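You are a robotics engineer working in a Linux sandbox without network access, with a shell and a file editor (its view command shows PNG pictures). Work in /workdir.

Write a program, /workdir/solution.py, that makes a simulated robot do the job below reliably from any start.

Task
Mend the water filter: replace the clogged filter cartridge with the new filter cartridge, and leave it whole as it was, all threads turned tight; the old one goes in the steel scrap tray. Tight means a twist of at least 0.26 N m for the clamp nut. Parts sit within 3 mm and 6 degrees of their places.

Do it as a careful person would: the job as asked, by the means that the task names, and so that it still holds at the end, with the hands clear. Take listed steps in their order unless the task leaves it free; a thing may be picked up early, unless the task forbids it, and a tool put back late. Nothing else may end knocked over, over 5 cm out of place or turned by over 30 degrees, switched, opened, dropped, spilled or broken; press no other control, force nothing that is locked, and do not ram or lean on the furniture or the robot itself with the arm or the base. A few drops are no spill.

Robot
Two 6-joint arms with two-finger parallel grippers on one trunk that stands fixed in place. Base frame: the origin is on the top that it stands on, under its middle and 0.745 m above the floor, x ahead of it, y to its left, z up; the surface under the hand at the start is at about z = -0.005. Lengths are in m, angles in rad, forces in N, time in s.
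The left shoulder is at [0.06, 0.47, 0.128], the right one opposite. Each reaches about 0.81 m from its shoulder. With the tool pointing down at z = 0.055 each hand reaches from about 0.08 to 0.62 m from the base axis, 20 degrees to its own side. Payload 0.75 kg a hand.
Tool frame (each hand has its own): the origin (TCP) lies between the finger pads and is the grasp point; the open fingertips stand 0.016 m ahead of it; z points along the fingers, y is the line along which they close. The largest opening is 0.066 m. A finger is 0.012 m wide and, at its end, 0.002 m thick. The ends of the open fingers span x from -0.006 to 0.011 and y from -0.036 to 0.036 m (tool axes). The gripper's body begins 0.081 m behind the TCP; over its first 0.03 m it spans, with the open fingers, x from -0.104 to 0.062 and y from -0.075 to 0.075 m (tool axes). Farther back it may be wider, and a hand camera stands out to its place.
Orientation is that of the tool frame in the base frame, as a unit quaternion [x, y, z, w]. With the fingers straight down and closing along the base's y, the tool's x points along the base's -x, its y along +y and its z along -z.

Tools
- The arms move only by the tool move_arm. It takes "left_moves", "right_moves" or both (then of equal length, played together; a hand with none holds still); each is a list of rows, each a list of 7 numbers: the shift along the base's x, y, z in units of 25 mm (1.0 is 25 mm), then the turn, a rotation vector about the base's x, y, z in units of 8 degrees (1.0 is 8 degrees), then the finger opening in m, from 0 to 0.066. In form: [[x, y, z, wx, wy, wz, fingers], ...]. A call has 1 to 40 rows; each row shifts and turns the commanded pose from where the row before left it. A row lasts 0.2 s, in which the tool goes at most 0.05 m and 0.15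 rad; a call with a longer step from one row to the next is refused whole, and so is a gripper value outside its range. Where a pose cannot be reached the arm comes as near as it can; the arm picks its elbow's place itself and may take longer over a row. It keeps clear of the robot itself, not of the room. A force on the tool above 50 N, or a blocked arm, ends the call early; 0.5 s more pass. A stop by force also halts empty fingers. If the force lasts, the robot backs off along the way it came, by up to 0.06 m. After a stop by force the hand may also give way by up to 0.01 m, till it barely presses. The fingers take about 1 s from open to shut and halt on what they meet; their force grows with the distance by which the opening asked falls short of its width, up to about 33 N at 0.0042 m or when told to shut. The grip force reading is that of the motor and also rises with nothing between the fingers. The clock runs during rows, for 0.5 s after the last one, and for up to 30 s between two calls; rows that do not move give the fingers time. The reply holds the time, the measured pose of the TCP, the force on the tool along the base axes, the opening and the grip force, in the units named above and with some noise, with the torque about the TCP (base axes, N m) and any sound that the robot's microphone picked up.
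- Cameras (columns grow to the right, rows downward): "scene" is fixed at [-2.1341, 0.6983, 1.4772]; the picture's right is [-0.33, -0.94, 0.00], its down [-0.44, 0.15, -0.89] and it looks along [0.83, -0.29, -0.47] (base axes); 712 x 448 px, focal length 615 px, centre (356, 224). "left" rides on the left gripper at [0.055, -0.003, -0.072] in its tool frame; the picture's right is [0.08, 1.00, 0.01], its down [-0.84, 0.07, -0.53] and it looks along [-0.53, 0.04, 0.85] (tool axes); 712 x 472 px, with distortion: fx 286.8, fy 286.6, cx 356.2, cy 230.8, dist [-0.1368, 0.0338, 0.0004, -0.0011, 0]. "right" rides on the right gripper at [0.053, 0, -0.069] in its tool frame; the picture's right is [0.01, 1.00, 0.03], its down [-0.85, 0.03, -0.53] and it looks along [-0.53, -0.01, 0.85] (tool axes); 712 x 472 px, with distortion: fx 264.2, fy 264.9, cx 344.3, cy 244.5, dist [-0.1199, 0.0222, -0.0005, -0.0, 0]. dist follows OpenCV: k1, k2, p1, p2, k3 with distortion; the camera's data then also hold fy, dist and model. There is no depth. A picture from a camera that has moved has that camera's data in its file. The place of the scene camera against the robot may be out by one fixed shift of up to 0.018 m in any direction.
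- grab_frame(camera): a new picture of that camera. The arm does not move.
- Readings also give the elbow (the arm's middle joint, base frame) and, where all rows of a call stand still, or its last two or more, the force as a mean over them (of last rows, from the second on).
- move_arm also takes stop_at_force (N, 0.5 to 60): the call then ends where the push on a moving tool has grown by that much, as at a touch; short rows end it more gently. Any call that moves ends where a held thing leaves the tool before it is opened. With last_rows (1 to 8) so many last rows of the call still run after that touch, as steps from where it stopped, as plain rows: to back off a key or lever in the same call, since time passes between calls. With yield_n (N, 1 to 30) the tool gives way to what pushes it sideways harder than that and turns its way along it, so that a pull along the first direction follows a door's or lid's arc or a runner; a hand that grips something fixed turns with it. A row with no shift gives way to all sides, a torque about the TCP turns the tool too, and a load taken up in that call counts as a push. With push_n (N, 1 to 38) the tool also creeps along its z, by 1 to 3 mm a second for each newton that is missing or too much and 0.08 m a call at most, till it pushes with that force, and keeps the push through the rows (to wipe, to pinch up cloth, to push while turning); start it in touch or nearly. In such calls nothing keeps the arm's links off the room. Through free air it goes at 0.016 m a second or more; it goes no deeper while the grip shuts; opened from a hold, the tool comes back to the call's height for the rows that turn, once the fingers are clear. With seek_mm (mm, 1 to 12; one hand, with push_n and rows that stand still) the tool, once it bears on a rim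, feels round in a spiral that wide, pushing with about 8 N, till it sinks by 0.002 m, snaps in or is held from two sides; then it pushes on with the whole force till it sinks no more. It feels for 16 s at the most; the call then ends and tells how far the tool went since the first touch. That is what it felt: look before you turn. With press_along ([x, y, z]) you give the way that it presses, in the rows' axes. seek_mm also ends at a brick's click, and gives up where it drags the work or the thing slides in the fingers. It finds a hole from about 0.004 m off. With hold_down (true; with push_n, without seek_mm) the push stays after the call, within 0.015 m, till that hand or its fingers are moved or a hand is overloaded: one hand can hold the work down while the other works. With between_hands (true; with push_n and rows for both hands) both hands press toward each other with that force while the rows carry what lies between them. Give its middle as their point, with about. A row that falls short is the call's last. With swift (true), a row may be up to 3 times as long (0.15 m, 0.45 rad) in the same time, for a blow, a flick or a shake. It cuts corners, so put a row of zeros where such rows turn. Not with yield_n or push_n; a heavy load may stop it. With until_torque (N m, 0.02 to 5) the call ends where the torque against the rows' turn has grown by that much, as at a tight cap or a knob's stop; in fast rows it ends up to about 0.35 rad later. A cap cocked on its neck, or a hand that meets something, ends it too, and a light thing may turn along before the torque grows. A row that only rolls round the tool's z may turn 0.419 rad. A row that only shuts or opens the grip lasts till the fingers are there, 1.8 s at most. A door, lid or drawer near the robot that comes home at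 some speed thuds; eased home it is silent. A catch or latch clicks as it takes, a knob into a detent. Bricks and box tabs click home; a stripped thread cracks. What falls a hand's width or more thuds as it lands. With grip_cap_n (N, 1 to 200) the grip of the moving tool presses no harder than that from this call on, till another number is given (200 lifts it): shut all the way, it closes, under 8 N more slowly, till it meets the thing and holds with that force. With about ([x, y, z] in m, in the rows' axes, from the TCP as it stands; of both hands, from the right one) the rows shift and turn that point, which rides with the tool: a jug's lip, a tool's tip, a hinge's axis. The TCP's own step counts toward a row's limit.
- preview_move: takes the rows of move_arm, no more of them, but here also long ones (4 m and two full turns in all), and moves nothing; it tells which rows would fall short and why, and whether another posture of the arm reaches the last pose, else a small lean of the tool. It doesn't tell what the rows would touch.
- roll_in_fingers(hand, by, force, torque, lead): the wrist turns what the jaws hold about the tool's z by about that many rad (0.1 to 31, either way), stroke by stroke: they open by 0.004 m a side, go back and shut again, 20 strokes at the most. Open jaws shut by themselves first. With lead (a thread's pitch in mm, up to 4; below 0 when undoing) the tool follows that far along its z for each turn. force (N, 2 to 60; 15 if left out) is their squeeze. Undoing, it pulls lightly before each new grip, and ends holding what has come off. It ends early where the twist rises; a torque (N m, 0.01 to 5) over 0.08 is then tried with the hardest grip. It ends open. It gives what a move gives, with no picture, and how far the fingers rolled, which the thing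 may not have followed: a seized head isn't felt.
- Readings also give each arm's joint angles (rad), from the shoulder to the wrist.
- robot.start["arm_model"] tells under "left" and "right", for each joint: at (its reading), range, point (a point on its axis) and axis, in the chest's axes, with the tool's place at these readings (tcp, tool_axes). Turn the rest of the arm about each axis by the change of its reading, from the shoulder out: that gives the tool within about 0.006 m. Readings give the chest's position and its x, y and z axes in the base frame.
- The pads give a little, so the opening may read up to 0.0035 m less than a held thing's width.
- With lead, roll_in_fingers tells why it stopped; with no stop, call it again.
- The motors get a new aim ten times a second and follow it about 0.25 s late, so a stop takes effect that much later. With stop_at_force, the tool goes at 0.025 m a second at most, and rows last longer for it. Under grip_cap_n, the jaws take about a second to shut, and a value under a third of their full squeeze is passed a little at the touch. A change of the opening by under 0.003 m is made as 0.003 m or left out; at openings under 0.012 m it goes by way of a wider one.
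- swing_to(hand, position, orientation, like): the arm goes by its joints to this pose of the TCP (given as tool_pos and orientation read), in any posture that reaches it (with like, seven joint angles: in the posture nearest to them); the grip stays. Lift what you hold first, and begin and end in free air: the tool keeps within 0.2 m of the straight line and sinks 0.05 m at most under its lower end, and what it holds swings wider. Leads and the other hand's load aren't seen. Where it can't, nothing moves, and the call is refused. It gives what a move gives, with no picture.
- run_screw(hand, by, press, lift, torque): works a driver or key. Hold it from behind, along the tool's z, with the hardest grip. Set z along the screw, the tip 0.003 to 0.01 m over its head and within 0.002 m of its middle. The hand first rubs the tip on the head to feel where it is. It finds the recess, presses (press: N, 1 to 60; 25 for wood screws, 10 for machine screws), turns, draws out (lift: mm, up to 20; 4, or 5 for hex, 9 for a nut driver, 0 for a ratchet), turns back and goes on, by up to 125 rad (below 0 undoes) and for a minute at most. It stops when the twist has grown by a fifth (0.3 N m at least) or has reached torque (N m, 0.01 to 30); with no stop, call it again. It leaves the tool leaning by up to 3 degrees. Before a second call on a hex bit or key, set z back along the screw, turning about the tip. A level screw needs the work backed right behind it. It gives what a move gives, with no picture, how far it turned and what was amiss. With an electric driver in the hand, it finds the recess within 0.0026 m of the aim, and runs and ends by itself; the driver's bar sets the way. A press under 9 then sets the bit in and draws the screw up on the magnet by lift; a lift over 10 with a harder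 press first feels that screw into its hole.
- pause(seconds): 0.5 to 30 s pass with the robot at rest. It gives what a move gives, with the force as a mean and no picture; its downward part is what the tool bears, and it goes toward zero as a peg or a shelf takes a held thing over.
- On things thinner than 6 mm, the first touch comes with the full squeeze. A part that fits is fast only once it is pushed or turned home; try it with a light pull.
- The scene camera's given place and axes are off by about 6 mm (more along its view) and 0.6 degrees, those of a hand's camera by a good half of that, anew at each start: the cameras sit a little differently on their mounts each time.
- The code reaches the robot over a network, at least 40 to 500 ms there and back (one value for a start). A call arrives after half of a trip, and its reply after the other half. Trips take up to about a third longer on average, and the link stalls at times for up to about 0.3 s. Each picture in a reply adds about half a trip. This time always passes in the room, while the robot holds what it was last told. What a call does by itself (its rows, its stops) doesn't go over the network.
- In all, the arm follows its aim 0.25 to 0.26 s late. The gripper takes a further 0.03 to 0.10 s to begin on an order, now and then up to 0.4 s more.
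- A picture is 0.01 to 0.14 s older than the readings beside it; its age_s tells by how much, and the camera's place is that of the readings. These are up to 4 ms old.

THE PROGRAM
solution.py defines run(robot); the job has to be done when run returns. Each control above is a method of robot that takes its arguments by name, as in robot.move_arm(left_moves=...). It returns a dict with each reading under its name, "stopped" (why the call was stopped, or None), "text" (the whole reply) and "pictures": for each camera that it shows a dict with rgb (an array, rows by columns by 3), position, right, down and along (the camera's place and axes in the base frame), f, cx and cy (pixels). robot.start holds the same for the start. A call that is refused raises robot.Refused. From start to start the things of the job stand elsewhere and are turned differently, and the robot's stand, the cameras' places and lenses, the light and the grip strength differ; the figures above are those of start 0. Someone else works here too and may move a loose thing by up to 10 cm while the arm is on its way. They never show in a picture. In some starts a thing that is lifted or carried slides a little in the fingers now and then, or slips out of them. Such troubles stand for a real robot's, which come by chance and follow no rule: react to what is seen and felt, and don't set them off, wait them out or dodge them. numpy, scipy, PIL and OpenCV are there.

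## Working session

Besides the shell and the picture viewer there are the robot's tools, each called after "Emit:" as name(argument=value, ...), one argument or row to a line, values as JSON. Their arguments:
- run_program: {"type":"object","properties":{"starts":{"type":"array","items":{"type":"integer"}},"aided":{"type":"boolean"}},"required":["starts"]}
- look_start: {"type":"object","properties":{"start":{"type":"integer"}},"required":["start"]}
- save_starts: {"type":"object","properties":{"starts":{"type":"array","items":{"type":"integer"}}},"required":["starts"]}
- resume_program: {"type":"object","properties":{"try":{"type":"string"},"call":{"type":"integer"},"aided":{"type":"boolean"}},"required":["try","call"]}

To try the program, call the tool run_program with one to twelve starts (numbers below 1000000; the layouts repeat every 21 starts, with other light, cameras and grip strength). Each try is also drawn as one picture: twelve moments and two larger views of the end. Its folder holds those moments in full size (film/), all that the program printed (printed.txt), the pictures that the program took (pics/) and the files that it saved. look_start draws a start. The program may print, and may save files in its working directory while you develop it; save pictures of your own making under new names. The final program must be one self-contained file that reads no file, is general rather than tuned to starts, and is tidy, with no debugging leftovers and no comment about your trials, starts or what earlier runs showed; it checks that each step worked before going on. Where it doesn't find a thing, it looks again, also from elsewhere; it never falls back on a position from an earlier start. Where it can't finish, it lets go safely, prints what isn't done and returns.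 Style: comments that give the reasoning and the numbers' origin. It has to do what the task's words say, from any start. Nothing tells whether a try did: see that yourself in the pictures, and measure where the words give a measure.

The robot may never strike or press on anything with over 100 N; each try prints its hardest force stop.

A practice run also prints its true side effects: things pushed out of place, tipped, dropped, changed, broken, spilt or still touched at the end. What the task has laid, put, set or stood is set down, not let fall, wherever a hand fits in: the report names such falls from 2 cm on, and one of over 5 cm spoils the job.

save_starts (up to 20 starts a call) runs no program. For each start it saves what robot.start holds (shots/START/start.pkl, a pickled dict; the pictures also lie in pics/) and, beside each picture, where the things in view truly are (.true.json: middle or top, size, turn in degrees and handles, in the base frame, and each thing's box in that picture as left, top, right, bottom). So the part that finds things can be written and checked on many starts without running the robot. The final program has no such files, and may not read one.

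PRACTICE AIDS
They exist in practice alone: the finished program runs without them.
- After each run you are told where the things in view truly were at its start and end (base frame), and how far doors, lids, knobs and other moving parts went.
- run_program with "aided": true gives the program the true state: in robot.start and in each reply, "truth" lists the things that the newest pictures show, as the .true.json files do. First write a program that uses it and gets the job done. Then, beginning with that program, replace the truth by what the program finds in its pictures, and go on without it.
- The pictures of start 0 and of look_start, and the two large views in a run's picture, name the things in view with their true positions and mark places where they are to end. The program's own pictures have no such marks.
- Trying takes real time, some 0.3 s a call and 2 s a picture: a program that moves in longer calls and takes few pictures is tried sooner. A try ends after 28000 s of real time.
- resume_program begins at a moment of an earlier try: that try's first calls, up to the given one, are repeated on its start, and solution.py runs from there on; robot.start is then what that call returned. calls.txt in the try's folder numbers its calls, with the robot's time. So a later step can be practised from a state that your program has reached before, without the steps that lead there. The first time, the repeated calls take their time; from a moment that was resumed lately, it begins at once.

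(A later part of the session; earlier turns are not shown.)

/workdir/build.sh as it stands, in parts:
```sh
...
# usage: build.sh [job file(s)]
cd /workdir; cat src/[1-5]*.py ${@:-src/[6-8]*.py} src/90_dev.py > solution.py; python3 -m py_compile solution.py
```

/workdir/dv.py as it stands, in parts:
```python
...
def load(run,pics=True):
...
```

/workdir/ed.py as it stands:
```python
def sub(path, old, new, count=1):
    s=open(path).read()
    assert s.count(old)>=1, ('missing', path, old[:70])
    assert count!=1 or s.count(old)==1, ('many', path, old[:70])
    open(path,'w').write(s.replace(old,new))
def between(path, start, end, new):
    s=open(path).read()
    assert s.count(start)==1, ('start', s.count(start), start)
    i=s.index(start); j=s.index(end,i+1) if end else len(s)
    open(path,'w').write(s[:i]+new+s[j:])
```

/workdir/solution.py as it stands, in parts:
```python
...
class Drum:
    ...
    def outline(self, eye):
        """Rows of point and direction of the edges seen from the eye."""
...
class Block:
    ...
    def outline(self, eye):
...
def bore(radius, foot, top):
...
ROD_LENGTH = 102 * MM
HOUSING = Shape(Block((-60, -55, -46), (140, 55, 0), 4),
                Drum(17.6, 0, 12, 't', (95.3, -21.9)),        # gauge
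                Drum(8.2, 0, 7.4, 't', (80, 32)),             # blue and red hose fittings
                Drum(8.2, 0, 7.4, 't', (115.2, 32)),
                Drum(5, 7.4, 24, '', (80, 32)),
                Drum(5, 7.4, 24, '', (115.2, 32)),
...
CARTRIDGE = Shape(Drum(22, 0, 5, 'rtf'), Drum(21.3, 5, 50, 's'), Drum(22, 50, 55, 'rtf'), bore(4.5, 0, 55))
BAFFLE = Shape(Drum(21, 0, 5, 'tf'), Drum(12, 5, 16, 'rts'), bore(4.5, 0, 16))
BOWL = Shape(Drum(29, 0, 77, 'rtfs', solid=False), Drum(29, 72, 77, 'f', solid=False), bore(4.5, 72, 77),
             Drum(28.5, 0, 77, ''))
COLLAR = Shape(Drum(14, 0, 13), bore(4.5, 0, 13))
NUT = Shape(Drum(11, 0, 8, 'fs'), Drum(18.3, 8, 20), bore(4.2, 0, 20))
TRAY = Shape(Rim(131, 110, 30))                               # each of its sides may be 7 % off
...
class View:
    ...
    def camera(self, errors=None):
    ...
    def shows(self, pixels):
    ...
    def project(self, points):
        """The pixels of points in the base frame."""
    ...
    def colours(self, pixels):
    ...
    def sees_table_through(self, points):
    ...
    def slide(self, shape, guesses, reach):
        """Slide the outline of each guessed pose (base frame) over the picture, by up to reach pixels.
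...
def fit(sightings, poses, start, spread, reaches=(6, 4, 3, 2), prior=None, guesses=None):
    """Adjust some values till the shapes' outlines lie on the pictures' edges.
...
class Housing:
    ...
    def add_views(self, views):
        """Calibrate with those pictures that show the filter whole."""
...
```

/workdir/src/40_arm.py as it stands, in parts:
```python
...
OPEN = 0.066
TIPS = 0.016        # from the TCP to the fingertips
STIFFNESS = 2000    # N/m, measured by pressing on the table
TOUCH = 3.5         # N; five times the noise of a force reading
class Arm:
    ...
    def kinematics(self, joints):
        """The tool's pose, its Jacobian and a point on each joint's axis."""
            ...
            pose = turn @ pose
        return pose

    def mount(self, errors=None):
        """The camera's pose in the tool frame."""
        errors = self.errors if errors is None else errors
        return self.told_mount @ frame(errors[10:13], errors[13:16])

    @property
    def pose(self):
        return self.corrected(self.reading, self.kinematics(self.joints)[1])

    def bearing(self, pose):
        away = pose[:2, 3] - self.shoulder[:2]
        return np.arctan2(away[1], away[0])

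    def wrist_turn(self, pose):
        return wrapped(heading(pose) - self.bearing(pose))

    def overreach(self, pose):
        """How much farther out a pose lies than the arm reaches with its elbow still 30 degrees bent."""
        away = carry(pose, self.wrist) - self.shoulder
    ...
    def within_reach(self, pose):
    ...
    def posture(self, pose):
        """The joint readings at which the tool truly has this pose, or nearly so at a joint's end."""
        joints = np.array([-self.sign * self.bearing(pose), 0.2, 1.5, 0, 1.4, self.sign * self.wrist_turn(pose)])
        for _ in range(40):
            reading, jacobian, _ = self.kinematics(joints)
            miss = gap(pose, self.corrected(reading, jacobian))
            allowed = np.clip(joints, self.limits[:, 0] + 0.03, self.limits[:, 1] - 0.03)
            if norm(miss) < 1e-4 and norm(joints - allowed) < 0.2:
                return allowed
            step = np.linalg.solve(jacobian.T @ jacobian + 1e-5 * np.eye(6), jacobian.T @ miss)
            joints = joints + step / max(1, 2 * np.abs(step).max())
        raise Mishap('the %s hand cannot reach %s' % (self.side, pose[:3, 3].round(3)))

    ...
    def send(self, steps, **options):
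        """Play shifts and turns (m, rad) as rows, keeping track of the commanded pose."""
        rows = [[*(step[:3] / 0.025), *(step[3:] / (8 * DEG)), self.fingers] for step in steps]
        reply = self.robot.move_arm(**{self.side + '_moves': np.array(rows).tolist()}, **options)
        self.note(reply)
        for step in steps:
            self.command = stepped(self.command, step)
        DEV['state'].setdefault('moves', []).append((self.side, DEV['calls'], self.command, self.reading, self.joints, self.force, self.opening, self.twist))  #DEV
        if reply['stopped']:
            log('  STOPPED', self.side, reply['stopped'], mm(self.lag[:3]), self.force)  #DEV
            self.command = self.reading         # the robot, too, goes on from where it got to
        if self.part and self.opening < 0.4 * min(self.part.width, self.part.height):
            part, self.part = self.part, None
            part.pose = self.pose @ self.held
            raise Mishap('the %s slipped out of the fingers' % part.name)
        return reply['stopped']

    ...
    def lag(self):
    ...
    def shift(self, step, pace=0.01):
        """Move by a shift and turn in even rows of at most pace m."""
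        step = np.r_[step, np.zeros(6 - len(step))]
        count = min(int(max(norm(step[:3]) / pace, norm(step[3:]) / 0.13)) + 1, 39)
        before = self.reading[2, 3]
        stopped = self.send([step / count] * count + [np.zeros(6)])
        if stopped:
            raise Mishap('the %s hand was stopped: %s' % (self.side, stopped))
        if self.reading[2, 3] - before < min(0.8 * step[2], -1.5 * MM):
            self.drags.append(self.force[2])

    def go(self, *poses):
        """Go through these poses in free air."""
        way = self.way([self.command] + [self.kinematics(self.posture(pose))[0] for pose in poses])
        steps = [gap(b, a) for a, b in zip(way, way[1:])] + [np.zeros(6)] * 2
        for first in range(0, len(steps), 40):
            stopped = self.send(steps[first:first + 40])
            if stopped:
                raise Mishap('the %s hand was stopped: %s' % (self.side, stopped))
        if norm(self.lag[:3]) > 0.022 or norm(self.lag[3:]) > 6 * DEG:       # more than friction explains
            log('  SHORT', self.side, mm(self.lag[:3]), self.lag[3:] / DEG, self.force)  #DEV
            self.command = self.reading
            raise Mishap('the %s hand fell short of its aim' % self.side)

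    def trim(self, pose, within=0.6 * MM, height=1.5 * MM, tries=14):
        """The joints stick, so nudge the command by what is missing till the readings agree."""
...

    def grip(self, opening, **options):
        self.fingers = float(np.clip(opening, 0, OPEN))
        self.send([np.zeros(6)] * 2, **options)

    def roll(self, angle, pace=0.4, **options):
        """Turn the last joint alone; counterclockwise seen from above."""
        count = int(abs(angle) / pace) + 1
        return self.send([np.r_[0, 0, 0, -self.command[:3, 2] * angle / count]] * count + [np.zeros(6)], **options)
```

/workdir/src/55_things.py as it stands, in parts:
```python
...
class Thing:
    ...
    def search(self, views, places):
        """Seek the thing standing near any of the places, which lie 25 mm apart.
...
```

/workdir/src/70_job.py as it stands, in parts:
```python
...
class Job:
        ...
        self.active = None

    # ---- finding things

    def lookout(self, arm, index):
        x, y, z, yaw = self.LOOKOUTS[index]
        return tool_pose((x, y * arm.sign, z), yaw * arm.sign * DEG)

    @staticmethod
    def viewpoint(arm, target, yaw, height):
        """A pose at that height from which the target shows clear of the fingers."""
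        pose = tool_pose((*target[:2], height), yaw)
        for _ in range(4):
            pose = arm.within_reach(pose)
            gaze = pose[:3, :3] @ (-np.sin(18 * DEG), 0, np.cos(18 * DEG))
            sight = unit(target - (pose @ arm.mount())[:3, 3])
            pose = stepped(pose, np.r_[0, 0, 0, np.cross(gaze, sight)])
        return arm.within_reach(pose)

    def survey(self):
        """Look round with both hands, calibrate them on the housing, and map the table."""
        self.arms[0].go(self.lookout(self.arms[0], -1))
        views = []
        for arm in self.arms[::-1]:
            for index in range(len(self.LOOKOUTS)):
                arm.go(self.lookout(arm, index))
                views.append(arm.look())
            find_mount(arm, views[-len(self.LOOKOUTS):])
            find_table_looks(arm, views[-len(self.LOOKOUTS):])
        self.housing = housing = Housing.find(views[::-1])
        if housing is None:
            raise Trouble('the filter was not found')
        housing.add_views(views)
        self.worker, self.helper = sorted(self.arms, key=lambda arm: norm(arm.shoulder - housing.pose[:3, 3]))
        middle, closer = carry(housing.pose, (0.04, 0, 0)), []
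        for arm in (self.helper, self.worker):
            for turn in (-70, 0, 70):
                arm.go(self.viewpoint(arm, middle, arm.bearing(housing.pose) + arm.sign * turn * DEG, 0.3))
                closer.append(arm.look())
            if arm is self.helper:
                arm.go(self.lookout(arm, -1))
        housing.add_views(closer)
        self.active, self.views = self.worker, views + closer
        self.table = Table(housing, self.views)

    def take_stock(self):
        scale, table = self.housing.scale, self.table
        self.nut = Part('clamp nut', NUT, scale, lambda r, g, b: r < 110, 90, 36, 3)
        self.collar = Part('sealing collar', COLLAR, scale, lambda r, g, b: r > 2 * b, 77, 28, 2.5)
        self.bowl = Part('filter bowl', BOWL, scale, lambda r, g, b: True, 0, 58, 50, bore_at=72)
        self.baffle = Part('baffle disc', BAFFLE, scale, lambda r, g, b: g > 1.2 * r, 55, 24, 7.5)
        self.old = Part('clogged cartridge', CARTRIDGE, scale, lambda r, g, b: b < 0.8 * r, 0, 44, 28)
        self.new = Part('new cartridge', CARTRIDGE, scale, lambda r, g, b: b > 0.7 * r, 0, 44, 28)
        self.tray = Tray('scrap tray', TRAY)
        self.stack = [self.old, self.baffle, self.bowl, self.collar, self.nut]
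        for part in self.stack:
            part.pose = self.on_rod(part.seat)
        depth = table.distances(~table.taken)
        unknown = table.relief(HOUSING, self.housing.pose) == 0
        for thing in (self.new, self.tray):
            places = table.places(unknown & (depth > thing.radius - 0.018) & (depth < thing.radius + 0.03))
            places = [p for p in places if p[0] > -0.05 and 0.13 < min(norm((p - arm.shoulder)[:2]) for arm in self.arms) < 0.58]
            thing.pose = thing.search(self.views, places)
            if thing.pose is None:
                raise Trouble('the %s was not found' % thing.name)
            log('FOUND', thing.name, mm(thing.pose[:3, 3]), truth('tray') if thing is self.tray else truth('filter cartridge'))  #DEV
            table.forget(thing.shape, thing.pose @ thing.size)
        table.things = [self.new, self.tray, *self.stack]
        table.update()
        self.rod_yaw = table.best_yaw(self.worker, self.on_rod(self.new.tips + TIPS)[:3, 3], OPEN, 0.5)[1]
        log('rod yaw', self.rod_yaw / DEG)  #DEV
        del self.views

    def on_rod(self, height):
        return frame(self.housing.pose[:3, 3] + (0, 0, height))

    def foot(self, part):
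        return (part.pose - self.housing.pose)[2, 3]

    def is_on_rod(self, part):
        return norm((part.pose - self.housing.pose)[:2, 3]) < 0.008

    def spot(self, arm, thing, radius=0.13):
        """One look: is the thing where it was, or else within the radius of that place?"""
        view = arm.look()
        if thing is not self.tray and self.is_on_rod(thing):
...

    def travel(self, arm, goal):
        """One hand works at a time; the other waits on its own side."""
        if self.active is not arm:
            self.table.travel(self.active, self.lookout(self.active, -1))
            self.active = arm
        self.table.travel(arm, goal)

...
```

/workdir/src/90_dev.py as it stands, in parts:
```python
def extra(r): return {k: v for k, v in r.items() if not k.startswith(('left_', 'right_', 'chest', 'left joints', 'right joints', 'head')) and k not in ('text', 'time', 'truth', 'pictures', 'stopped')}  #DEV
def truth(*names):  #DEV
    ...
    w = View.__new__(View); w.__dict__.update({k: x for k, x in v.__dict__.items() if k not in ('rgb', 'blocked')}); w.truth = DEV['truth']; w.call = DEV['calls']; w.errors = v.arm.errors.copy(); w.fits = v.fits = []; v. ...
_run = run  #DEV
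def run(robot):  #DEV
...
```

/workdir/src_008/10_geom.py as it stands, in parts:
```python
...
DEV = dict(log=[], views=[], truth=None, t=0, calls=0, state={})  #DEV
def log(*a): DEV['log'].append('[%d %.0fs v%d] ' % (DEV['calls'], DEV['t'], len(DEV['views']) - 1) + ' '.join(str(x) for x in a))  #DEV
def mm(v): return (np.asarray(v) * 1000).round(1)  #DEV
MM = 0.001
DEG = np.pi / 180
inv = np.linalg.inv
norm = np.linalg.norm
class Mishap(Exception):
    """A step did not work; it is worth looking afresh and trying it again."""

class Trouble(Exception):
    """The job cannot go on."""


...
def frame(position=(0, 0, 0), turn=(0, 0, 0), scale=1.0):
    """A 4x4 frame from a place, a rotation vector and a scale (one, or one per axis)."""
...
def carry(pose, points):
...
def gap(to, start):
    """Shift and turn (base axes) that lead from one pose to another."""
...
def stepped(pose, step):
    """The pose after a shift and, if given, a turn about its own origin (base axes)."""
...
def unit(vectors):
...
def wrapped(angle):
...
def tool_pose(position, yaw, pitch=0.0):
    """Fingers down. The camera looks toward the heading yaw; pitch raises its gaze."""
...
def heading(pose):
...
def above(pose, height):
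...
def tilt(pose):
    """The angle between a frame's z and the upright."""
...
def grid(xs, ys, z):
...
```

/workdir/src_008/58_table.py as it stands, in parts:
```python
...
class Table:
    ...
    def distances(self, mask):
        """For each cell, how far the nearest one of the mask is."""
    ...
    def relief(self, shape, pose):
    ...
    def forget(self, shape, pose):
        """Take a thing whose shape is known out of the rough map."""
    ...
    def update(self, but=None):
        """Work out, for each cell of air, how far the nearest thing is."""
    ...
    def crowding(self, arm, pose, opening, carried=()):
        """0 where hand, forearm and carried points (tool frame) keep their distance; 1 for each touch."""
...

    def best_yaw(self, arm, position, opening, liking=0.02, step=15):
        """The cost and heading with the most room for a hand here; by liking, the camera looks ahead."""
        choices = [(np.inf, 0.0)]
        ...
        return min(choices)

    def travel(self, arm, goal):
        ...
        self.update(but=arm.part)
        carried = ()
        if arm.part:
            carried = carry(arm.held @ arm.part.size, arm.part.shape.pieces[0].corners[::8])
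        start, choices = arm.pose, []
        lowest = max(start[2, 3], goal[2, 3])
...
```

View /workdir/v/a.png

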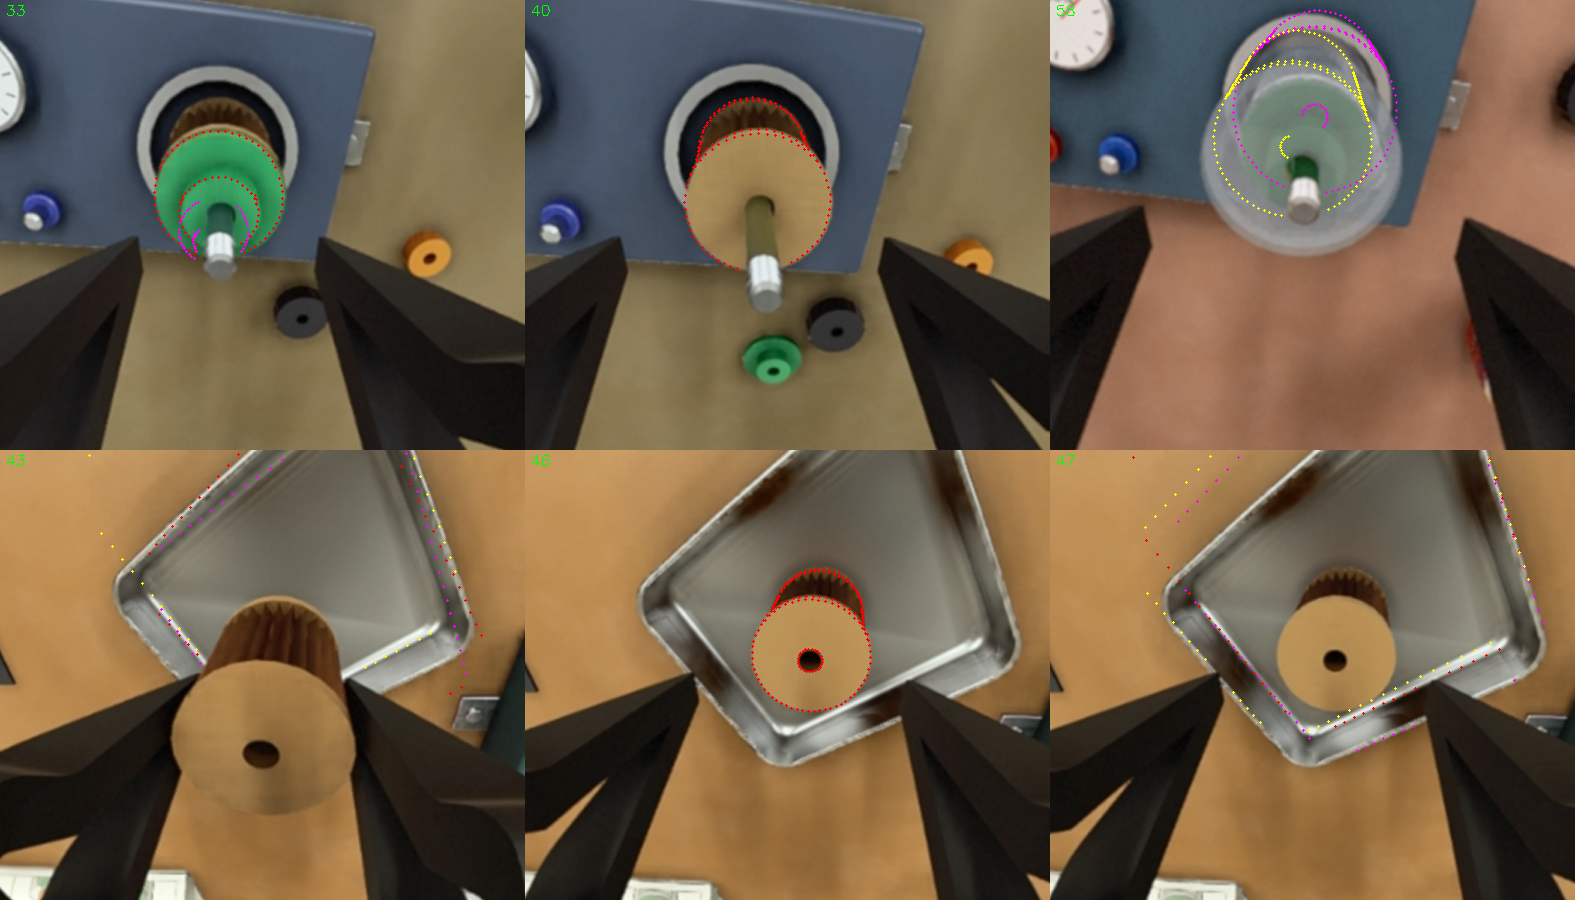

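```bash
cd /workdir && for s in 10 12; do grep -B10 "MISHAP the filter bowl" runs/009_start$s/log.txt | grep sink | cut -c1-150;  done; grep -h -B1 STIR runs/009_start{5,6}/log.txt | cut -c1-140; for s in 0 4 5 6 10 11 12 13; do sed -n "/mount \['filter bowl/,/MOUNTED/p" runs/009_start$s/log.txt | grep -B1 "let go" | head -1 | cut -c1-130; grep "housing \[" runs/009_start$s/log.txt | tail -1 | cut -c14-65; grep "let go filter bowl" runs/009_start$s/log.txt | tail -1 | cut -c16-70; done | paste - - - | sed 's/lag.*pressed//; s/  */ /g' | cut -c16-
```

```text
[388 590s v57]   sink 7 [-0.7  0.5 -6.9] [0.1 0.4 0.2] lag [-0.1 -1.5 -3.3] pressed 10.8 [ 1.7 -2.3 12.5]
[389 594s v57]   sink 0 [-0.5  0.4 -6.7] [0.4 0.3 0.4] lag [ 0.2 -1.7 -3.1] pressed 6.8 [-0.1 -0.6  8.5]
[390 599s v57]   sink 0 [-0.5  0.6 -6.8] [0.4 0.1 0.1] lag [ 0.2 -1.5 -3.1] pressed 10.4 [-0.3  1.5 12.1]
[391 604s v57]   sink 0 [-0.1  1.1 -6.2] [0.2 0.1 0.1] lag [ 0.6 -1.  -2.5] pressed 6.7 [ 0.  -0.5  8.4]
[363 602s v57]   sink 7 [ 0.6  0.1 -7.4] [ 0.2  0.  -0.1] lag [ 3.   1.5 -4.2] pressed 13.1 [-0.7 -0.1 15. ]
[364 607s v57]   sink 0 [ 0.4  0.2 -7.1] [ 0.7  0.3 -0.1] lag [ 2.7  1.6 -3.9] pressed 7.9 [-0.8  4.1  9.8]
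[365 611s v57]   sink 0 [ 0.1  0.2 -6.7] [ 0.4  0.3 -0.2] lag [ 2.4  1.6 -3.5] pressed 7.3 [-2.3  5.   9.2]
[366 616s v57]   sink 0 [-0.1  0.3 -6.4] [ 0.3  0.3 -0.2] lag [ 2.3  1.7 -3.2] pressed 11.0 [-1.2  5.4 12.9]
[340 544s v54]   sink 3 [ -0.4   1.6 -98.8] [0.5 0.1 0.1] lag [ 1.2 -1.8 -4.7] pressed 8.2 [ 0.1 -3.4 10.2]
[340 544s v54]   STIR 3.5 left 97.8
--
[396 622s v58]   sink 6 [  0.1   1.1 -45.7] [ 1.1  0.2 -0. ] lag [ 0.3  0.5 -7.7] pressed 10.2 [ 1.3 -4.6 12.4]
[396 622s v58]   STIR 3.5 left 44.7
--
[404 737s v62]   sink 3 [ -1.5   1.4 -26.2] [ 0.4  0.2 -0.3] lag [ 0.2 -0.4  2.7] pressed 4.2 [ 1.1 -3.8  6.9]
[404 737s v62]   STIR 3.5 left 25.2
sink 8 [-0.6 0. -0.1] [-0.2 0.2 -0.5] 4.0 [0.1 0.5 6. ]	 housing [ 0.1899 0.0695 0.046 -1.4609 1.0292] [	 let go filter bowl [190.7 69.8 45. ] table -0.8
sink 9 [-0.1 0.4 -0.3] [-0.2 0.1 -0.2] 7.8 [1.6 0.4 9.8]	housing [ 0.113 0.2314 0.0483 -1.5395 1.0356] [0	 let go filter bowl [113.2 231.3 47.6] table 0.9
sink 8 [ 0.7 -0.4 -1.3] [ 0.3 -0. 0.3] 4.3 [-1.1 3.7 6.2]	 housing [ 0.1681 0.0772 0.0398 -1.5225 0.9486] [	 let go filter bowl [167.3 77.3 40.2] table -2.8
sink 8 [ 0.5 0.5 -2. ] [0.4 0.2 0.1] 10.3 [ 1.2 -1.3 12.4]	 housing [ 0.2132 0.1046 0.0353 -1.6141 0.9785] [	 let go filter bowl [212.9 103.8 36.3] table -10.1
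sink 9 [-0.1 1.2 -0.6] [0.3 0.1 0.1] 3.9 [ 0.8 -1.4 5.1]	housing [ 0.259 0.0785 0.0437 -1.574 0.9658] [0	 let go filter bowl [259.2 77.1 43.3] table 1.0
sink 8 [ 0.5 0.7 -1.8] [-0. -0.2 -0.1] 5.3 [-0.4 0.5 7. ]	 housing [ 0.2338 0.1153 0.0411 -1.7026 0.9932] [	 let go filter bowl [233.1 114.7 41.9] table -2.1
sink 9 [ 0.4 0.1 -1.3] [0.2 0. 0.1] 6.3 [-0.3 0.8 8.5]	 housing [ 0.1502 0.119 0.0361 -1.4592 1.017 ] [	 let go filter bowl [149.9 118.7 36.4] table -11.1
sink 8 [-0.5 0.6 -0.6] [ 0.2 0.3 -0.2] 9.7 [ 0.6 0.2 11.7]	housing [ 0.249 0.0879 0.0409 -1.6053 1.0251] [0	 let go filter bowl [249.8 87.1 40.5] table -4.6
```

```bash
cd /workdir && cat > sl.py <<'E'
import re,glob,sys,numpy as np
for f in sorted(glob.glob('runs/%s*/log.txt'%sys.argv[1])):
    for l in open(f):
        m=re.search(r'held (\w+ \w+) (\S+) \[(.*?)\] change \[(.*?)\] tilt \[(.*?)\]',l)
        if m:
            c=np.array(m[4].split(),float); t=np.array(m[5].split(),float)
            if np.linalg.norm(c)>2.6 or np.linalg.norm(t)>4 or float(m[2])<0.55: print(f.split('/')[1],l.strip()[:140])
E
python sl.py 009; python - <<'E'
import re,glob,numpy as np,collections
np.set_printoptions(precision=2,suppress=True,linewidth=150)
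C=collections.defaultdict(list)
for f in glob.glob('runs/00[89]*/log.txt'):
    for l in open(f):
        m=re.search(r'spot (\w+ \w+) (\S+) \[(.*?)\].*tilt \S+ \[(.*?)\]',l)
        if m and float(m[2])>0.7 and ('start3' not in f or 'cart' not in m[1]): C[m[1]].append(np.array(m[4].split(),float))
for k,c in C.items():
    c=np.log(np.array(c)+8); t=np.c_[-np.diff(c,axis=1),np.exp(c.mean(1))]
    print(k,len(c),t.min(0),np.median(t,0),t.max(0))
import dv
T=np.array([a.table_looks for r in glob.glob('runs/009*') for a in dv.load(r[5:],False)['state']['job'].arms]); print(T.min(0),np.median(T,0),T.max(0))
E
```

```text
009_start1 [105 204s v22]   held clamp nut 0.71 [ 1.1  0.  -3.4] change [ 1.1  0.  -3.4] tilt [-2.  -0.4] open -3.6
009_start10 [448 680s v63]   held sealing collar 0.83 [0.3 0.  3.2] change [-0.2 -0.   3.1] tilt [-0.8 -0.1] open -2.9
009_start12 [203 362s v38]   held clogged cartridge 0.92 [ 0.3 -0.9  8.4] change [-0.2 -0.9 10.3] tilt [0.  1.3] open -1.2
009_start12 [369 625s v58]   held filter bowl 0.85 [ 0.2  0.1 -3.9] change [-2.3  0.5 -2.4] tilt [ 2.1 -0.3] open -2.2
009_start13 [156 276s v31]   held filter bowl 0.77 [-0.8 -0.3  6.1] change [-0.9 -0.3  5.4] tilt [0.2 0.1] open -2.7
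009_start3 [85 198s v22]   held clamp nut 0.76 [ 0.7 -0.1 -2.7] change [ 0.7 -0.1 -2.7] tilt [-2.3  0.1] open -3.5
009_start3 [145 290s v31]   held filter bowl 0.79 [-0.4  0.1  4.5] change [-1.   0.1  5.4] tilt [ 0.6 -0.1] open -1.1
009_start4 [102 211s v22]   held clamp nut 0.74 [ 3.4  0.2 -3.3] change [ 3.4  0.2 -3.3] tilt [-1.8 -0.7] open -3.6
009_start6 [94 223s v22]   held clamp nut 0.52 [0.2 0.  1.2] change [0.2 0.  1.2] tilt [-1.9 -0.1] open -3.6
009_start8 [93 192s v22]   held clamp nut 0.8 [ 1.  -0.2 -2.9] change [ 1.  -0.2 -2.9] tilt [-1.6 -0.1] open -3.3
009_start8 [384 568s v61]   held filter bowl 0.41 [ 2.   1.6 -2.8] change [ 1.   1.7 -0.4] tilt [-0.8 -1.8] open -0.4
009_start8 [397 584s v62]   held filter bowl 0.51 [ 1.2  0.7 -2.5] change [ 0.2  0.8 -0.2] tilt [-0.  -0.8] open -0.7
009_start8 [428 633s v63]   held filter bowl 0.5 [ 0.4  0.  -2.8] change [-0.8 -0.7 -0.3] tilt [ 0.5 -0.2] open -1.1
clamp nut 50 [-0.08 -0.11 18.29] [ 0.06  0.   33.71] [ 0.18  0.1  53.36]
sealing collar 51 [ 0.35  0.73 61.95] [ 0.55  1.27 93.65] [  0.97   2.07 128.17]
filter bowl 51 [-0.24 -0.06 79.33] [  0.     0.04 115.31] [  0.17   0.16 188.16]
baffle disc 59 [-1.47  0.53 40.48] [-1.1   0.69 66.27] [ -0.78   0.92 107.83]
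clogged cartridge 58 [ 0.16  0.4  68.8 ] [  0.29   0.53 107.56] [  0.53   0.78 166.42]
scrap tray 17 [-0.03 -0.01 82.91] [  0.1    0.09 114.5 ] [  0.22   0.21 178.8 ]
new cartridge 38 [ -0.09  -0.07 156.62] [  0.     0.   222.98] [  0.07   0.05 262.  ]
[0.152  0.0837 4.3513] [0.3249 0.3752 4.6552] [0.4841 0.9034 5.1009]
```

```bash
cd /workdir && cp -r src src_009 && cat > src/55_things.py <<'E'
# ------------------------------------------------------------- loose things

SEEN = 0.6          # the share of a thing's outline that has to lie on edges
Find = collections.namedtuple('Find', 'score pose view')


def best_of(finds):
    return max(finds, key=lambda find: find.score)


class Thing:
    """A loose thing: its shape, a test of its colour, and the pose in which it was last seen."""
    # How free a fit is in the thing's place (m), turn (rad), and length and width (shares).
    FREE = (0.01, 0.01, 0.003, 0.03, 0.03, 1e-5, 1e-5, 1e-5)
    REACHES = (10, 6, 4, 3, 2)

    def __init__(self, name, shape, scale, coloured, attitudes):
        self.name, self.shape, self.coloured = name, shape, coloured
        self.size = frame(scale=scale)
        self.corners = scale * np.vstack([piece.corners for piece in shape.pieces])
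        self.radius, self.height = self.corners.max(0)[1:]
        self.middle = frame((0, 0, self.height / 2))
        self.attitudes = [frame(turn=(0, 0, yaw * DEG)) @ frame(turn=(0, lean * DEG, 0)) for lean, yaw in attitudes]
        self.pose = None
        self.sure = True            # false while it has been seen from afar only

    def centre(self, pose=None):
        return ((self.pose if pose is None else pose) @ self.middle)[:3, 3]

    def refine(self, view, pose, spread=None, reaches=None):
        """Fit a guessed pose to a picture."""
        back = inv(view.camera())

        def moved(values):
            return pose @ self.middle @ frame(values[:3], values[3:6], np.r_[1 + values[6:], 1]) @ inv(self.middle)

        result = fit([(view, self.shape)], lambda values: [back @ moved(values) @ self.size],
                     np.zeros(8), spread or self.FREE, reaches or self.REACHES)
        found = moved(result.values)
        pixels = view.outline(self.shape, back @ found @ self.size)[1]
        if len(pixels) < 30:
            return Find(0.0, pose, view)
        colour = np.median(view.colours((0.7 * pixels + 0.3 * pixels.mean(0))[None])[0], axis=0)
        DEV['colour'] = colour  #DEV
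        return Find(result.support[0] * (1 if self.coloured(*colour) else 0.5), found, view)

    def likely(self, view, places):
        """Those of the places at or beside which the picture has this thing's colour rather than table."""
        steps = np.array([-0.01, 0, 0.01])
        points = places[:, None] + grid(steps, steps, self.height / 2).reshape(1, -1, 3)
        pixels = view.project(points)
        alike = self.coloured(*np.moveaxis(view.colours(pixels), -1, 0))
        return places[np.sum(alike & view.shows(pixels) & ~view.sees_table_through(points), axis=1) >= 2]

    def search(self, view, places, attitudes=None, tries=4):
        """Seek the thing at rest near any of the places, which lie 25 mm apart."""
        rests = [attitude @ inv(self.middle) for attitude in attitudes or self.attitudes]
        rests = [above(rest, -carry(rest, self.corners)[:, 2].min()) for rest in rests]
        guesses = [frame(place) @ rest @ self.size for place in self.likely(view, places) for rest in rests]
        eye, tried, finds = view.camera()[:3, 3], [], []
        for score, guess, swung in view.slide(self.shape, guesses, int(view.focal[0] * 0.017 / (eye[2] - self.height)) + 2):
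            if score < 0.25 or len(tried) == tries:
                break
            # Go along the line of sight back to the height at which the thing was thought to rest.
            old, new = (self.centre(pose @ inv(self.size)) - eye for pose in (guess, swung))
            pose = stepped(guess @ inv(self.size), new * old[2] / new[2] - old)
            if all(norm((pose - other)[:3, 3]) > 0.008 or norm((pose - other)[:3, 2]) > 0.1 for other in tried):
                tried.append(pose)
                finds.append(self.refine(view, pose, reaches=(6, 4, 3, 2)))
        return [find for find in finds if find.score > SEEN]

    def agreed(self, finds):
        """The pose that has most backing in all pictures, if at least two of them show it."""
        choices = []
        for find in finds:
            near = [other for other in finds if norm(self.centre(other.pose) - self.centre(find.pose)) < 0.014]
            scores = {other.view: other.score for other in sorted(near, key=lambda other: other.score)}
            if len(scores) > 1:
                choices.append(find._replace(score=find.score + sum(score - SEEN for score in scores.values())))
        log('    agreed', self.name, len(finds), [(round(f.score, 2), mm(self.centre(f.pose)).tolist(), round(tilt(f.pose) / DEG)) for f in sorted(choices, key=lambda f: -f.score) if f is best_of(choices) or norm((f.pose - best_of(choices).pose)[:2, 3]) > 0.06][:2])  #DEV
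        return best_of(choices).pose if choices else None


class Tray(Thing):
    FREE = (0.01, 0.01, 0.0005, 0.002, 0.002, 0.1, 0.04, 0.04)
    REACHES = (6, 4, 3, 2)

    def __init__(self):
        super().__init__('scrap tray', TRAY, 1.0, lambda r, g, b: True, [(0, yaw) for yaw in range(0, 180, 10)])

    def refine(self, view, pose, spread=None, reaches=None):
        """Many things have four straight edges; the tray also has table round it and none in it."""
        score, pose, _ = super().refine(view, pose, spread, reaches)
        rim = self.shape.pieces[0].rows[None, :, :3]
        outside = [view.sees_table_through(carry(pose, rim * (1.25, 1.25, up))) for up in (0, 1)]
        inside = view.sees_table_through(carry(pose, rim * (0.8, 0.8, 1)))
        return Find(score - 0.5 * max(0.8 - np.mean(outside[0] | outside[1]), 0) - 2 * inside.mean(), pose, view)

    def holds(self, part):
        """Its middle lies 10 mm within the rim, and no higher than that of a standing cartridge."""
        return np.all(np.abs(carry(inv(self.pose), part.centre())) < self.corners[0] + (-0.01, -0.01, 0.012))


class Part(Thing):
    """A part of the filter; all figures are given in mm. seat: the height of its foot on the housing.
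    Upright, it is taken with the fingertips at `tips` over its foot, where it has that width; else at
    its waist, where it is widest. bore_at: where its bore begins."""
    ON_ROD = (1e-4, 1e-4, 0.008, 0.001, 0.001, 1e-5, 1e-5, 1e-5)
    LEVEL = (0.002, 0.002, 1e-4, 0.003, 0.003, 1e-5, 1e-5, 1e-5)
    HELD = (0.005, 0.0015, 0.008, 0.008, 0.04, 1e-5, 1e-5, 1e-5)       # the pads set it square across
    # Lean and its direction (degrees). Where both ends are alike, the first half of them will do.
    ATTITUDES = [(lean, yaw) for lean, step in ((0, 360), (45, 45), (90, 22.5), (135, 45), (180, 360))
                 for yaw in np.arange(0, 360, step)]

    def __init__(self, name, shape, scale, coloured, seat, width, tips, waist, bore_at=0):
        self.reversible = shape in (CARTRIDGE, COLLAR)
        super().__init__(name, shape, scale, coloured, self.ATTITUDES[:len(self.ATTITUDES) // (1 + self.reversible)])
        self.seat, self.width, self.tips, self.waist, self.bore_at = np.array([seat, width, tips, waist, bore_at]) * MM * scale
        # The pads' middle lies 2 mm off the tool's axis; only the nut, which is turned, goes on the axis.
        self.hold = frame((2 * MM * (shape is not NUT), 0, TIPS + self.tips), (0, np.pi, 0))

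    def reversed(self, pose):
        """The pose with the ends swapped."""
        return pose @ frame((0, 0, self.height), (0, np.pi, 0))


E
python - <<'E'
from ed import *
A='src/40_arm.py'; J='src/70_job.py'; B='src/58_table.py'
sub('src/10_geom.py','class Trouble(Exception):','''class Slip(Mishap):
    def __init__(self, part):
        super().__init__('the %s slipped out of the fingers' % part.name)
        self.part = part


class Trouble(Exception):''')
sub('src/10_geom.py','inv = np.linalg.inv','DOWN = np.array([0.0, 0.0, -1.0])\ninv = np.linalg.inv')
sub(A,"""        if self.part and self.opening < 0.4 * min(self.part.width, self.part.height):""","""        if self.part and ('left the tool' in str(reply['stopped']) or self.opening < 4 * MM):""")
sub(A,"raise Mishap('the %s slipped out of the fingers' % part.name)","raise Slip(part)")
sub(A,'''        way = self.way([self.command] + [self.kinematics(self.posture(pose))[0] for pose in poses])
''','''        self.follow(self.way([self.command] + [self.kinematics(self.posture(pose))[0] for pose in poses]))

    def swing(self, pose):
        """Go to a pose in free air with all joints turning evenly, which suits large leans."""
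        postures = np.linspace(self.joints, self.posture(pose), 38)
        self.follow([self.command] + [self.kinematics(joints)[0] for joints in postures])

    def follow(self, way):
''')
sub(A,"self.drags.append(self.force[2])","self.drags.append(self.force[2])")
between(A,"    @property\n    def pressed","    def grip(self",'''    def pressed(self, way=DOWN):
        """The force (N) with which something stands against the tool."""
        return -self.force @ way - np.median(self.drags)

    def sink(self, pose, stride=8 * MM, way=DOWN):
        """Go on to a pose in steps, the first ones short, or till a touch. Gives the distance that is left."""
        for count in range(70):
            miss, pressed = gap(pose, self.pose), self.pressed(way)
            left = miss[:3] @ way
            if left < 0.7 * MM or pressed > TOUCH:
                break
            ahead = min(left + 0.5 * MM, 2 * MM if count < 4 or pressed > TOUCH / 2 else stride)
            self.shift(0.5 * miss + np.r_[(ahead - 0.5 * left) * way, 0, 0, 0], 4 * MM)
        log('  sink', count, mm(miss[:3]), (miss[3:] / DEG).round(1), 'lag', mm(self.lag[:3]), 'pressed %.1f' % pressed, self.force)  #DEV
        return left

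    def ease(self, force):
        """Rise by enough to press no harder than this."""
        if self.pressed() > force + 1:
            self.shift((0, 0, (self.pressed() - force) / STIFFNESS))

    def stir(self, radius, lean):
        """Circle twice round the present command, leaning so that the fingers point outward, and come back."""
        angles = np.linspace(0, 4 * np.pi, 21)
        x, y = np.array([np.cos(angles), np.sin(angles)]) * np.minimum(1, np.minimum(angles, 4 * np.pi - angles) / np.pi)
        self.send(list(np.diff(np.c_[radius * x, radius * y, 0 * x, lean * y, -lean * x, 0 * x], axis=0)))

    def release(self):
        """Stop pressing first, or the hand would dive when the fingers open."""
        self.part = None
        self.ease(-1)
        self.grip(self.opening + 0.02)

''')
sub(A,"    def bearing(self, pose):",'''    @property
    def slant(self):
        """How far the held part's top is turned from the palm toward the camera's side."""
        return np.arctan2(self.held[0, 2], -self.held[2, 2])

    def bearing(self, pose):''')
sub(A,"    def roll(self, angle",'''    def seize(self, part, width):
        """Shut the fingers on a part; they set it square and in the middle. The pads give by up to 4 mm."""
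        self.grip(0)
        log('  grip', part.name, mm(self.opening - width))  #DEV
        if not -6 * MM < self.opening - width < 3 * MM:
            raise Mishap('the fingers missed the %s' % part.name)
        seen = inv(self.pose) @ part.pose
        self.part, self.held = part, frame(seen[:3, 3] * (1, 0, 1), (0, np.arctan2(seen[0, 2], seen[2, 2]), 0))

    def roll(self, angle''')
sub(A,"""            allowed = np.clip(""","""            joints[5] = wrapped(joints[5])
            allowed = np.clip(""")
between(B,"    def best_yaw(","    def travel(",'''    def best_yaw(self, arm, position, opening, liking=0.02, yaws=np.arange(-180, 180, 15) * DEG):
        """The cost and heading with the most room for a hand here; by liking, the camera looks ahead."""
        choices = []
        for yaw in yaws:
            pose = tool_pose(position, yaw)
            if abs(arm.wrist_turn(pose)) < 155 * DEG:
                choices.append((self.crowding(arm, pose, opening) + liking * abs(wrapped(yaw)), yaw))
        return min(choices)

    def floors(self, places):
        """The places, raised to the housing's top where they lie within its outline."""
        block = HOUSING.pieces[0].corners
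        local = carry(inv(self.housing.pose), places)[:, :2]
        on_top = np.all((local > block.min(0)[:2]) & (local < block.max(0)[:2]), axis=1)
        return np.c_[places[:, :2], np.where(on_top, self.housing.pose[2, 3], self.level)]

''')
sub(B,"""        carried = ()
        if arm.part:
            carried = carry(arm.held @ arm.part.size, arm.part.shape.pieces[0].corners[::8])
""","""        carried = carry(arm.held, arm.part.corners[::len(arm.part.corners) // 24]) if arm.part else ()
""")
between(J,"    @staticmethod\n    def viewpoint","    def survey",'''    @staticmethod
    def viewpoint(arm, target, turn, back=0.0):
        """A pose at the lookouts' height, and no nearer to the trunk, from which the target shows
        clear of the fingers. The wrist has that turn (degrees), and the hand stands back by so much."""
        yaw = arm.bearing(frame(target)) + arm.sign * turn * DEG
        pose = tool_pose((max(target[0] - back * np.cos(yaw), 0.15), target[1] - back * np.sin(yaw), 0.3), yaw)
        for _ in range(4):
            pose = arm.within_reach(pose)
            gaze = pose[:3, :3] @ (-np.sin(18 * DEG), 0, np.cos(18 * DEG))
            sight = unit(target - (pose @ arm.mount())[:3, 3])
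            pose = stepped(pose, np.r_[0, 0, 0, np.cross(gaze, sight)])
        return arm.within_reach(pose)

''')
sub(J,"arm.go(self.viewpoint(arm, middle, arm.bearing(housing.pose) + arm.sign * turn * DEG, 0.3))","arm.go(self.viewpoint(arm, middle, turn))")
between(J,"    def take_stock(self):",None,'''    def take_stock(self):
        scale, table = self.housing.scale, self.table
        self.nut = Part('clamp nut', NUT, scale, lambda r, g, b: (g < 70) & (r < 1.5 * b + 8), 90, 36, 3, 14)
        self.collar = Part('sealing collar', COLLAR, scale, lambda r, g, b: (r > 2.3 * b) & (r > g), 77, 28, 2.5, 6.5)
        self.bowl = Part('filter bowl', BOWL, scale, lambda r, g, b: (r < 1.9 * b) & (g > 45), 0, 58, 50, 30, 72)
        self.baffle = Part('baffle disc', BAFFLE, scale, lambda r, g, b: (g > 1.4 * r) & (g > b), 55, 24, 7.5, 2.5)
        self.old = Part('clogged cartridge', CARTRIDGE, scale, lambda r, g, b: (r > 1.55 * b) & (r > g), 0, 44, 28, 20)
        self.new = Part('new cartridge', CARTRIDGE, scale, lambda r, g, b: (r < 1.7 * b) & (g > 45), 0, 44, 28, 20)
        self.tray = Tray()
        table.things = [self.old, self.baffle, self.bowl, self.collar, self.nut]
        for part in table.things:
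            part.pose = self.on_rod(part.seat)
        depth = table.distances(~table.taken)
        unknown = table.relief(HOUSING, self.housing.pose) == 0
        for thing, attitudes in ((self.tray, None), (self.new, self.new.attitudes[:1])):
            places = self.in_range(table.places(unknown & (np.abs(depth - thing.radius - 0.006) < 0.024)))
            thing.pose = thing.agreed([find for view in self.views for find in thing.search(view, places, attitudes)])
            if thing.pose is None:
                thing.pose = self.housing.pose
                self.seek(thing)
            log('FOUND', thing.name, mm(thing.pose[:3, 3]), truth('tray') if thing is self.tray else truth('filter cartridge'))  #DEV
            table.forget(thing.shape, thing.pose @ thing.size)
            table.things.append(thing)
        table.update()
        self.rod_yaw = table.best_yaw(self.worker, self.on_rod(self.new.tips + TIPS)[:3, 3], OPEN, 0.5)[1]
        log('rod yaw', self.rod_yaw / DEG)  #DEV
        del self.views

    def in_range(self, places):
        near = np.min([norm((places - arm.shoulder)[:, :2], axis=1) for arm in self.arms], axis=0)
        return places[(near > 0.1) & (near < 0.66)]

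    def other(self, arm):
        return self.helper if arm is self.worker else self.worker

    def on_rod(self, height):
        return frame(self.housing.pose[:3, 3] + (0, 0, height))

    def foot(self, part):
        return (part.pose - self.housing.pose)[2, 3]

    def is_on_rod(self, part):
        return norm((part.pose - self.housing.pose)[:2, 3]) < 0.008

    def look(self, arm, thing):
        """A picture in which to find this thing, where the rod and the gauge may hide some of it."""
        view = arm.look()
        view.covers.append((HOUSING, inv(view.camera()) @ self.housing.pose))
        return view

    def spot(self, arm, thing):
        """One close look: is the thing where it is thought to be, or just beside that place?"""
        view = self.look(arm, thing)
        if thing.sure and self.is_on_rod(thing):
            # Its height shows best if it is held to the rod's axis; then allow for the play of its bore.
            find = thing.refine(view, self.on_rod(self.foot(thing)), thing.ON_ROD, (6, 4, 3, 2))
            find = thing.refine(view, find.pose, thing.LEVEL, (3, 2))
        else:
            find = thing.refine(view, thing.pose)
        if find.score < SEEN or not thing.sure:
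            steps = np.array([-0.012, 0.012])
            places = self.table.floors(thing.centre() + grid(steps, steps, 0).reshape(-1, 3))
            find = best_of([find] + thing.search(view, places, tries=10))
        log('  spot', thing.name, round(find.score, 2), mm(find.pose[:3, 3]), 'moved', mm(thing.centre(find.pose) - thing.centre()), 'tilt %.1f' % (tilt(find.pose) / DEG), DEV.get('colour') if thing.sure else 'UNSURE centre %s %s' % (mm(thing.centre(find.pose)), truth(thing.name.split()[-1]))); show(thing, find)  #DEV
        if find.score > SEEN:
            thing.pose = find.pose
        return find.score > SEEN

    def seek(self, thing):
        """Look over the whole table from one place after another, till the pictures agree."""
        arm, last, finds = self.active, np.r_[thing.pose[:2, 3], self.table.level], []
        posts = [(arm, self.viewpoint(arm, last, turn, 0.06)) for turn in (70, 0, -70)]
        posts += [(hand, self.lookout(hand, index)) for hand in (arm, self.other(arm)) for index in range(len(self.LOOKOUTS))]
        places = self.table.floors(self.in_range(self.table.places(self.table.heights < 0.05)))
        if thing is not self.tray:
            places = np.vstack([places, self.on_rod(thing.seat)[:3, 3]])
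        others = [other.centre() for other in self.table.things if other not in (thing, self.tray) and not self.is_on_rod(other)]
        for count, (arm, pose) in enumerate(posts):
            self.travel(arm, pose)
            finds += [find for find in thing.search(self.look(arm, thing), places, tries=8)
                      if all(norm(thing.centre(find.pose) - other) > 0.018 for other in others)]
            [show(thing, f) for f in sorted(finds, key=lambda f: f.score) if f.view.index == len(DEV['views']) - 1]  #DEV
            pose = thing.agreed(finds) if count >= 2 else None
            if pose is not None:
                thing.pose, thing.sure = pose, False
                log('  SEARCH', thing.name, count, mm(thing.centre()), round(tilt(pose) / DEG), truth(thing.name.split()[-1]))  #DEV
                return
        raise Trouble('the %s was not found' % thing.name)

    def locate(self, arm, thing):
        """True if it was seen without the hand having to move."""
        found = self.spot(arm, thing)
        if not found:
            self.seek(thing)
        return found

    def check_hold(self, arm):
        """Measure how the part sits in the fingers."""
        view, part = arm.look(), arm.part
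        tool = view.tool()
        find = part.refine(view, tool @ arm.held, part.HELD, (6, 4, 3, 2))
        if find.score < 0.8:
            guesses = [tool @ frame((0, 0, slid), (0, turned, 0)) @ arm.held @ part.size
                       for slid in np.arange(-3, 19, 3) * MM for turned in np.arange(-30, 31, 6) * DEG]
            find = best_of([find] + [part.refine(view, guess @ inv(part.size), part.HELD, (4, 3, 2))
                                     for _, (_, _, guess) in zip(range(3), view.slide(part.shape, guesses, 16))])
        held = inv(tool) @ find.pose; log('  held', part.name, round(find.score, 2), mm((held - part.hold)[:3, 3]), 'change', mm((held - arm.held)[:3, 3]), 'tilt', (held[:2, 2] / DEG).round(1), 'open', mm(arm.opening - part.width)); show(part, find)  #DEV
        if find.score > 0.45:
            arm.held = inv(tool) @ find.pose
        return view

    # ---- carrying things

    def travel(self, arm, goal):
        """One hand works at a time; the other waits on its own side."""
        if self.active is not arm:
            self.table.travel(self.active, self.lookout(self.active, -1))
            self.active = arm
        self.table.travel(arm, goal)

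    @staticmethod
    def tool_for(place, yaw, held):
        """The tool's pose that has a part, held like this, upright at that place."""
        square = frame(held[:3, 3], np.cross(DOWN, held[:3, 2])) @ frame(turn=(0, np.pi, 0))
        return frame(place[:3, 3], (0, 0, yaw)) @ inv(square)

    def overreach(self, arm, part, place):
        """By how much the arm falls short of hovering, fingers down, over a part that stands there."""
        return arm.overreach(tool_pose(place[:3, 3] + (0, 0, part.height + TIPS + self.HOVER), 0))

    def plan_grasp(self, arm, part):
        """The tool's pose for taking a part as it stands or lies, the width between the pads there,
        and how far the part rises over the fingertips."""
        heights, yaws = carry(part.pose, part.corners)[:, 2], np.arange(-180, 180, 15) * DEG
        tips, width = carry(part.pose, (0, 0, part.tips)), part.width
        if tilt(part.pose) > 25 * DEG:
            tips, width = carry(part.pose, (0, 0, part.waist)), 2 * part.radius
            tips[2] = max(tips[2] - 9 * MM, heights.min() + 3 * MM)
        short = arm.overreach(tool_pose((*tips[:2], heights.max() + TIPS + self.HOVER), 0))
        outward = arm.bearing(frame(tips))
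        if 25 * DEG < tilt(part.pose) < 155 * DEG:
            yaws = np.arctan2(part.pose[1, 2], part.pose[0, 2]) + np.array([0, np.pi])
        elif self.is_on_rod(part):
            yaws = [self.rod_yaw]
        elif short > 0:
            yaws = [outward]
        self.table.update(but=part)
        yaw = self.table.best_yaw(arm, tips + (0, 0, TIPS), min(width + 0.02, OPEN), yaws=yaws)[1]
        # Far out, the fingers lean outward, which brings the wrist nearer.
        lean = np.arcsin(np.clip(short / norm(arm.wrist), 0, 1)) * np.array([np.sin(outward), -np.cos(outward), 0])
        grasp = stepped(tool_pose(tips, yaw), np.r_[0, 0, 0, lean]) @ frame((-part.hold[0, 3], 0, -TIPS))
        return grasp, width, heights.max() - tips[2]

    def pick(self, arm, part):
        """Take a part off the table or the rod, unless it turns out to be somewhere else."""
        planned, width, rise = self.plan_grasp(arm, part)
        arm.fingers = min(width + 0.02, OPEN)
        self.travel(arm, above(planned, rise + self.HOVER))
        if not self.locate(arm, part):
            return
        grasp, width, rise = self.plan_grasp(arm, part)
        if norm((grasp - planned)[:3, 3]) > 0.015:
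            return
        arm.fingers = min(width + 0.02, OPEN)
        if norm(gap(grasp, planned)[3:]) > 5 * DEG:
            arm.go(above(grasp, rise + self.HOVER))
        arm.trim(above(grasp, rise + 3 * MM), min((arm.fingers - width) / 6, 1.2 * MM), 3 * MM)
        if arm.sink(grasp) > 3 * MM:
            raise Mishap('the fingers did not get round the %s' % part.name)
        arm.seize(part, width)
        self.lift(arm, self.is_on_rod(part))

    def lift(self, arm, off_rod):
        """Straight up. Friction keeps a rising hand up to 10 mm under its command."""
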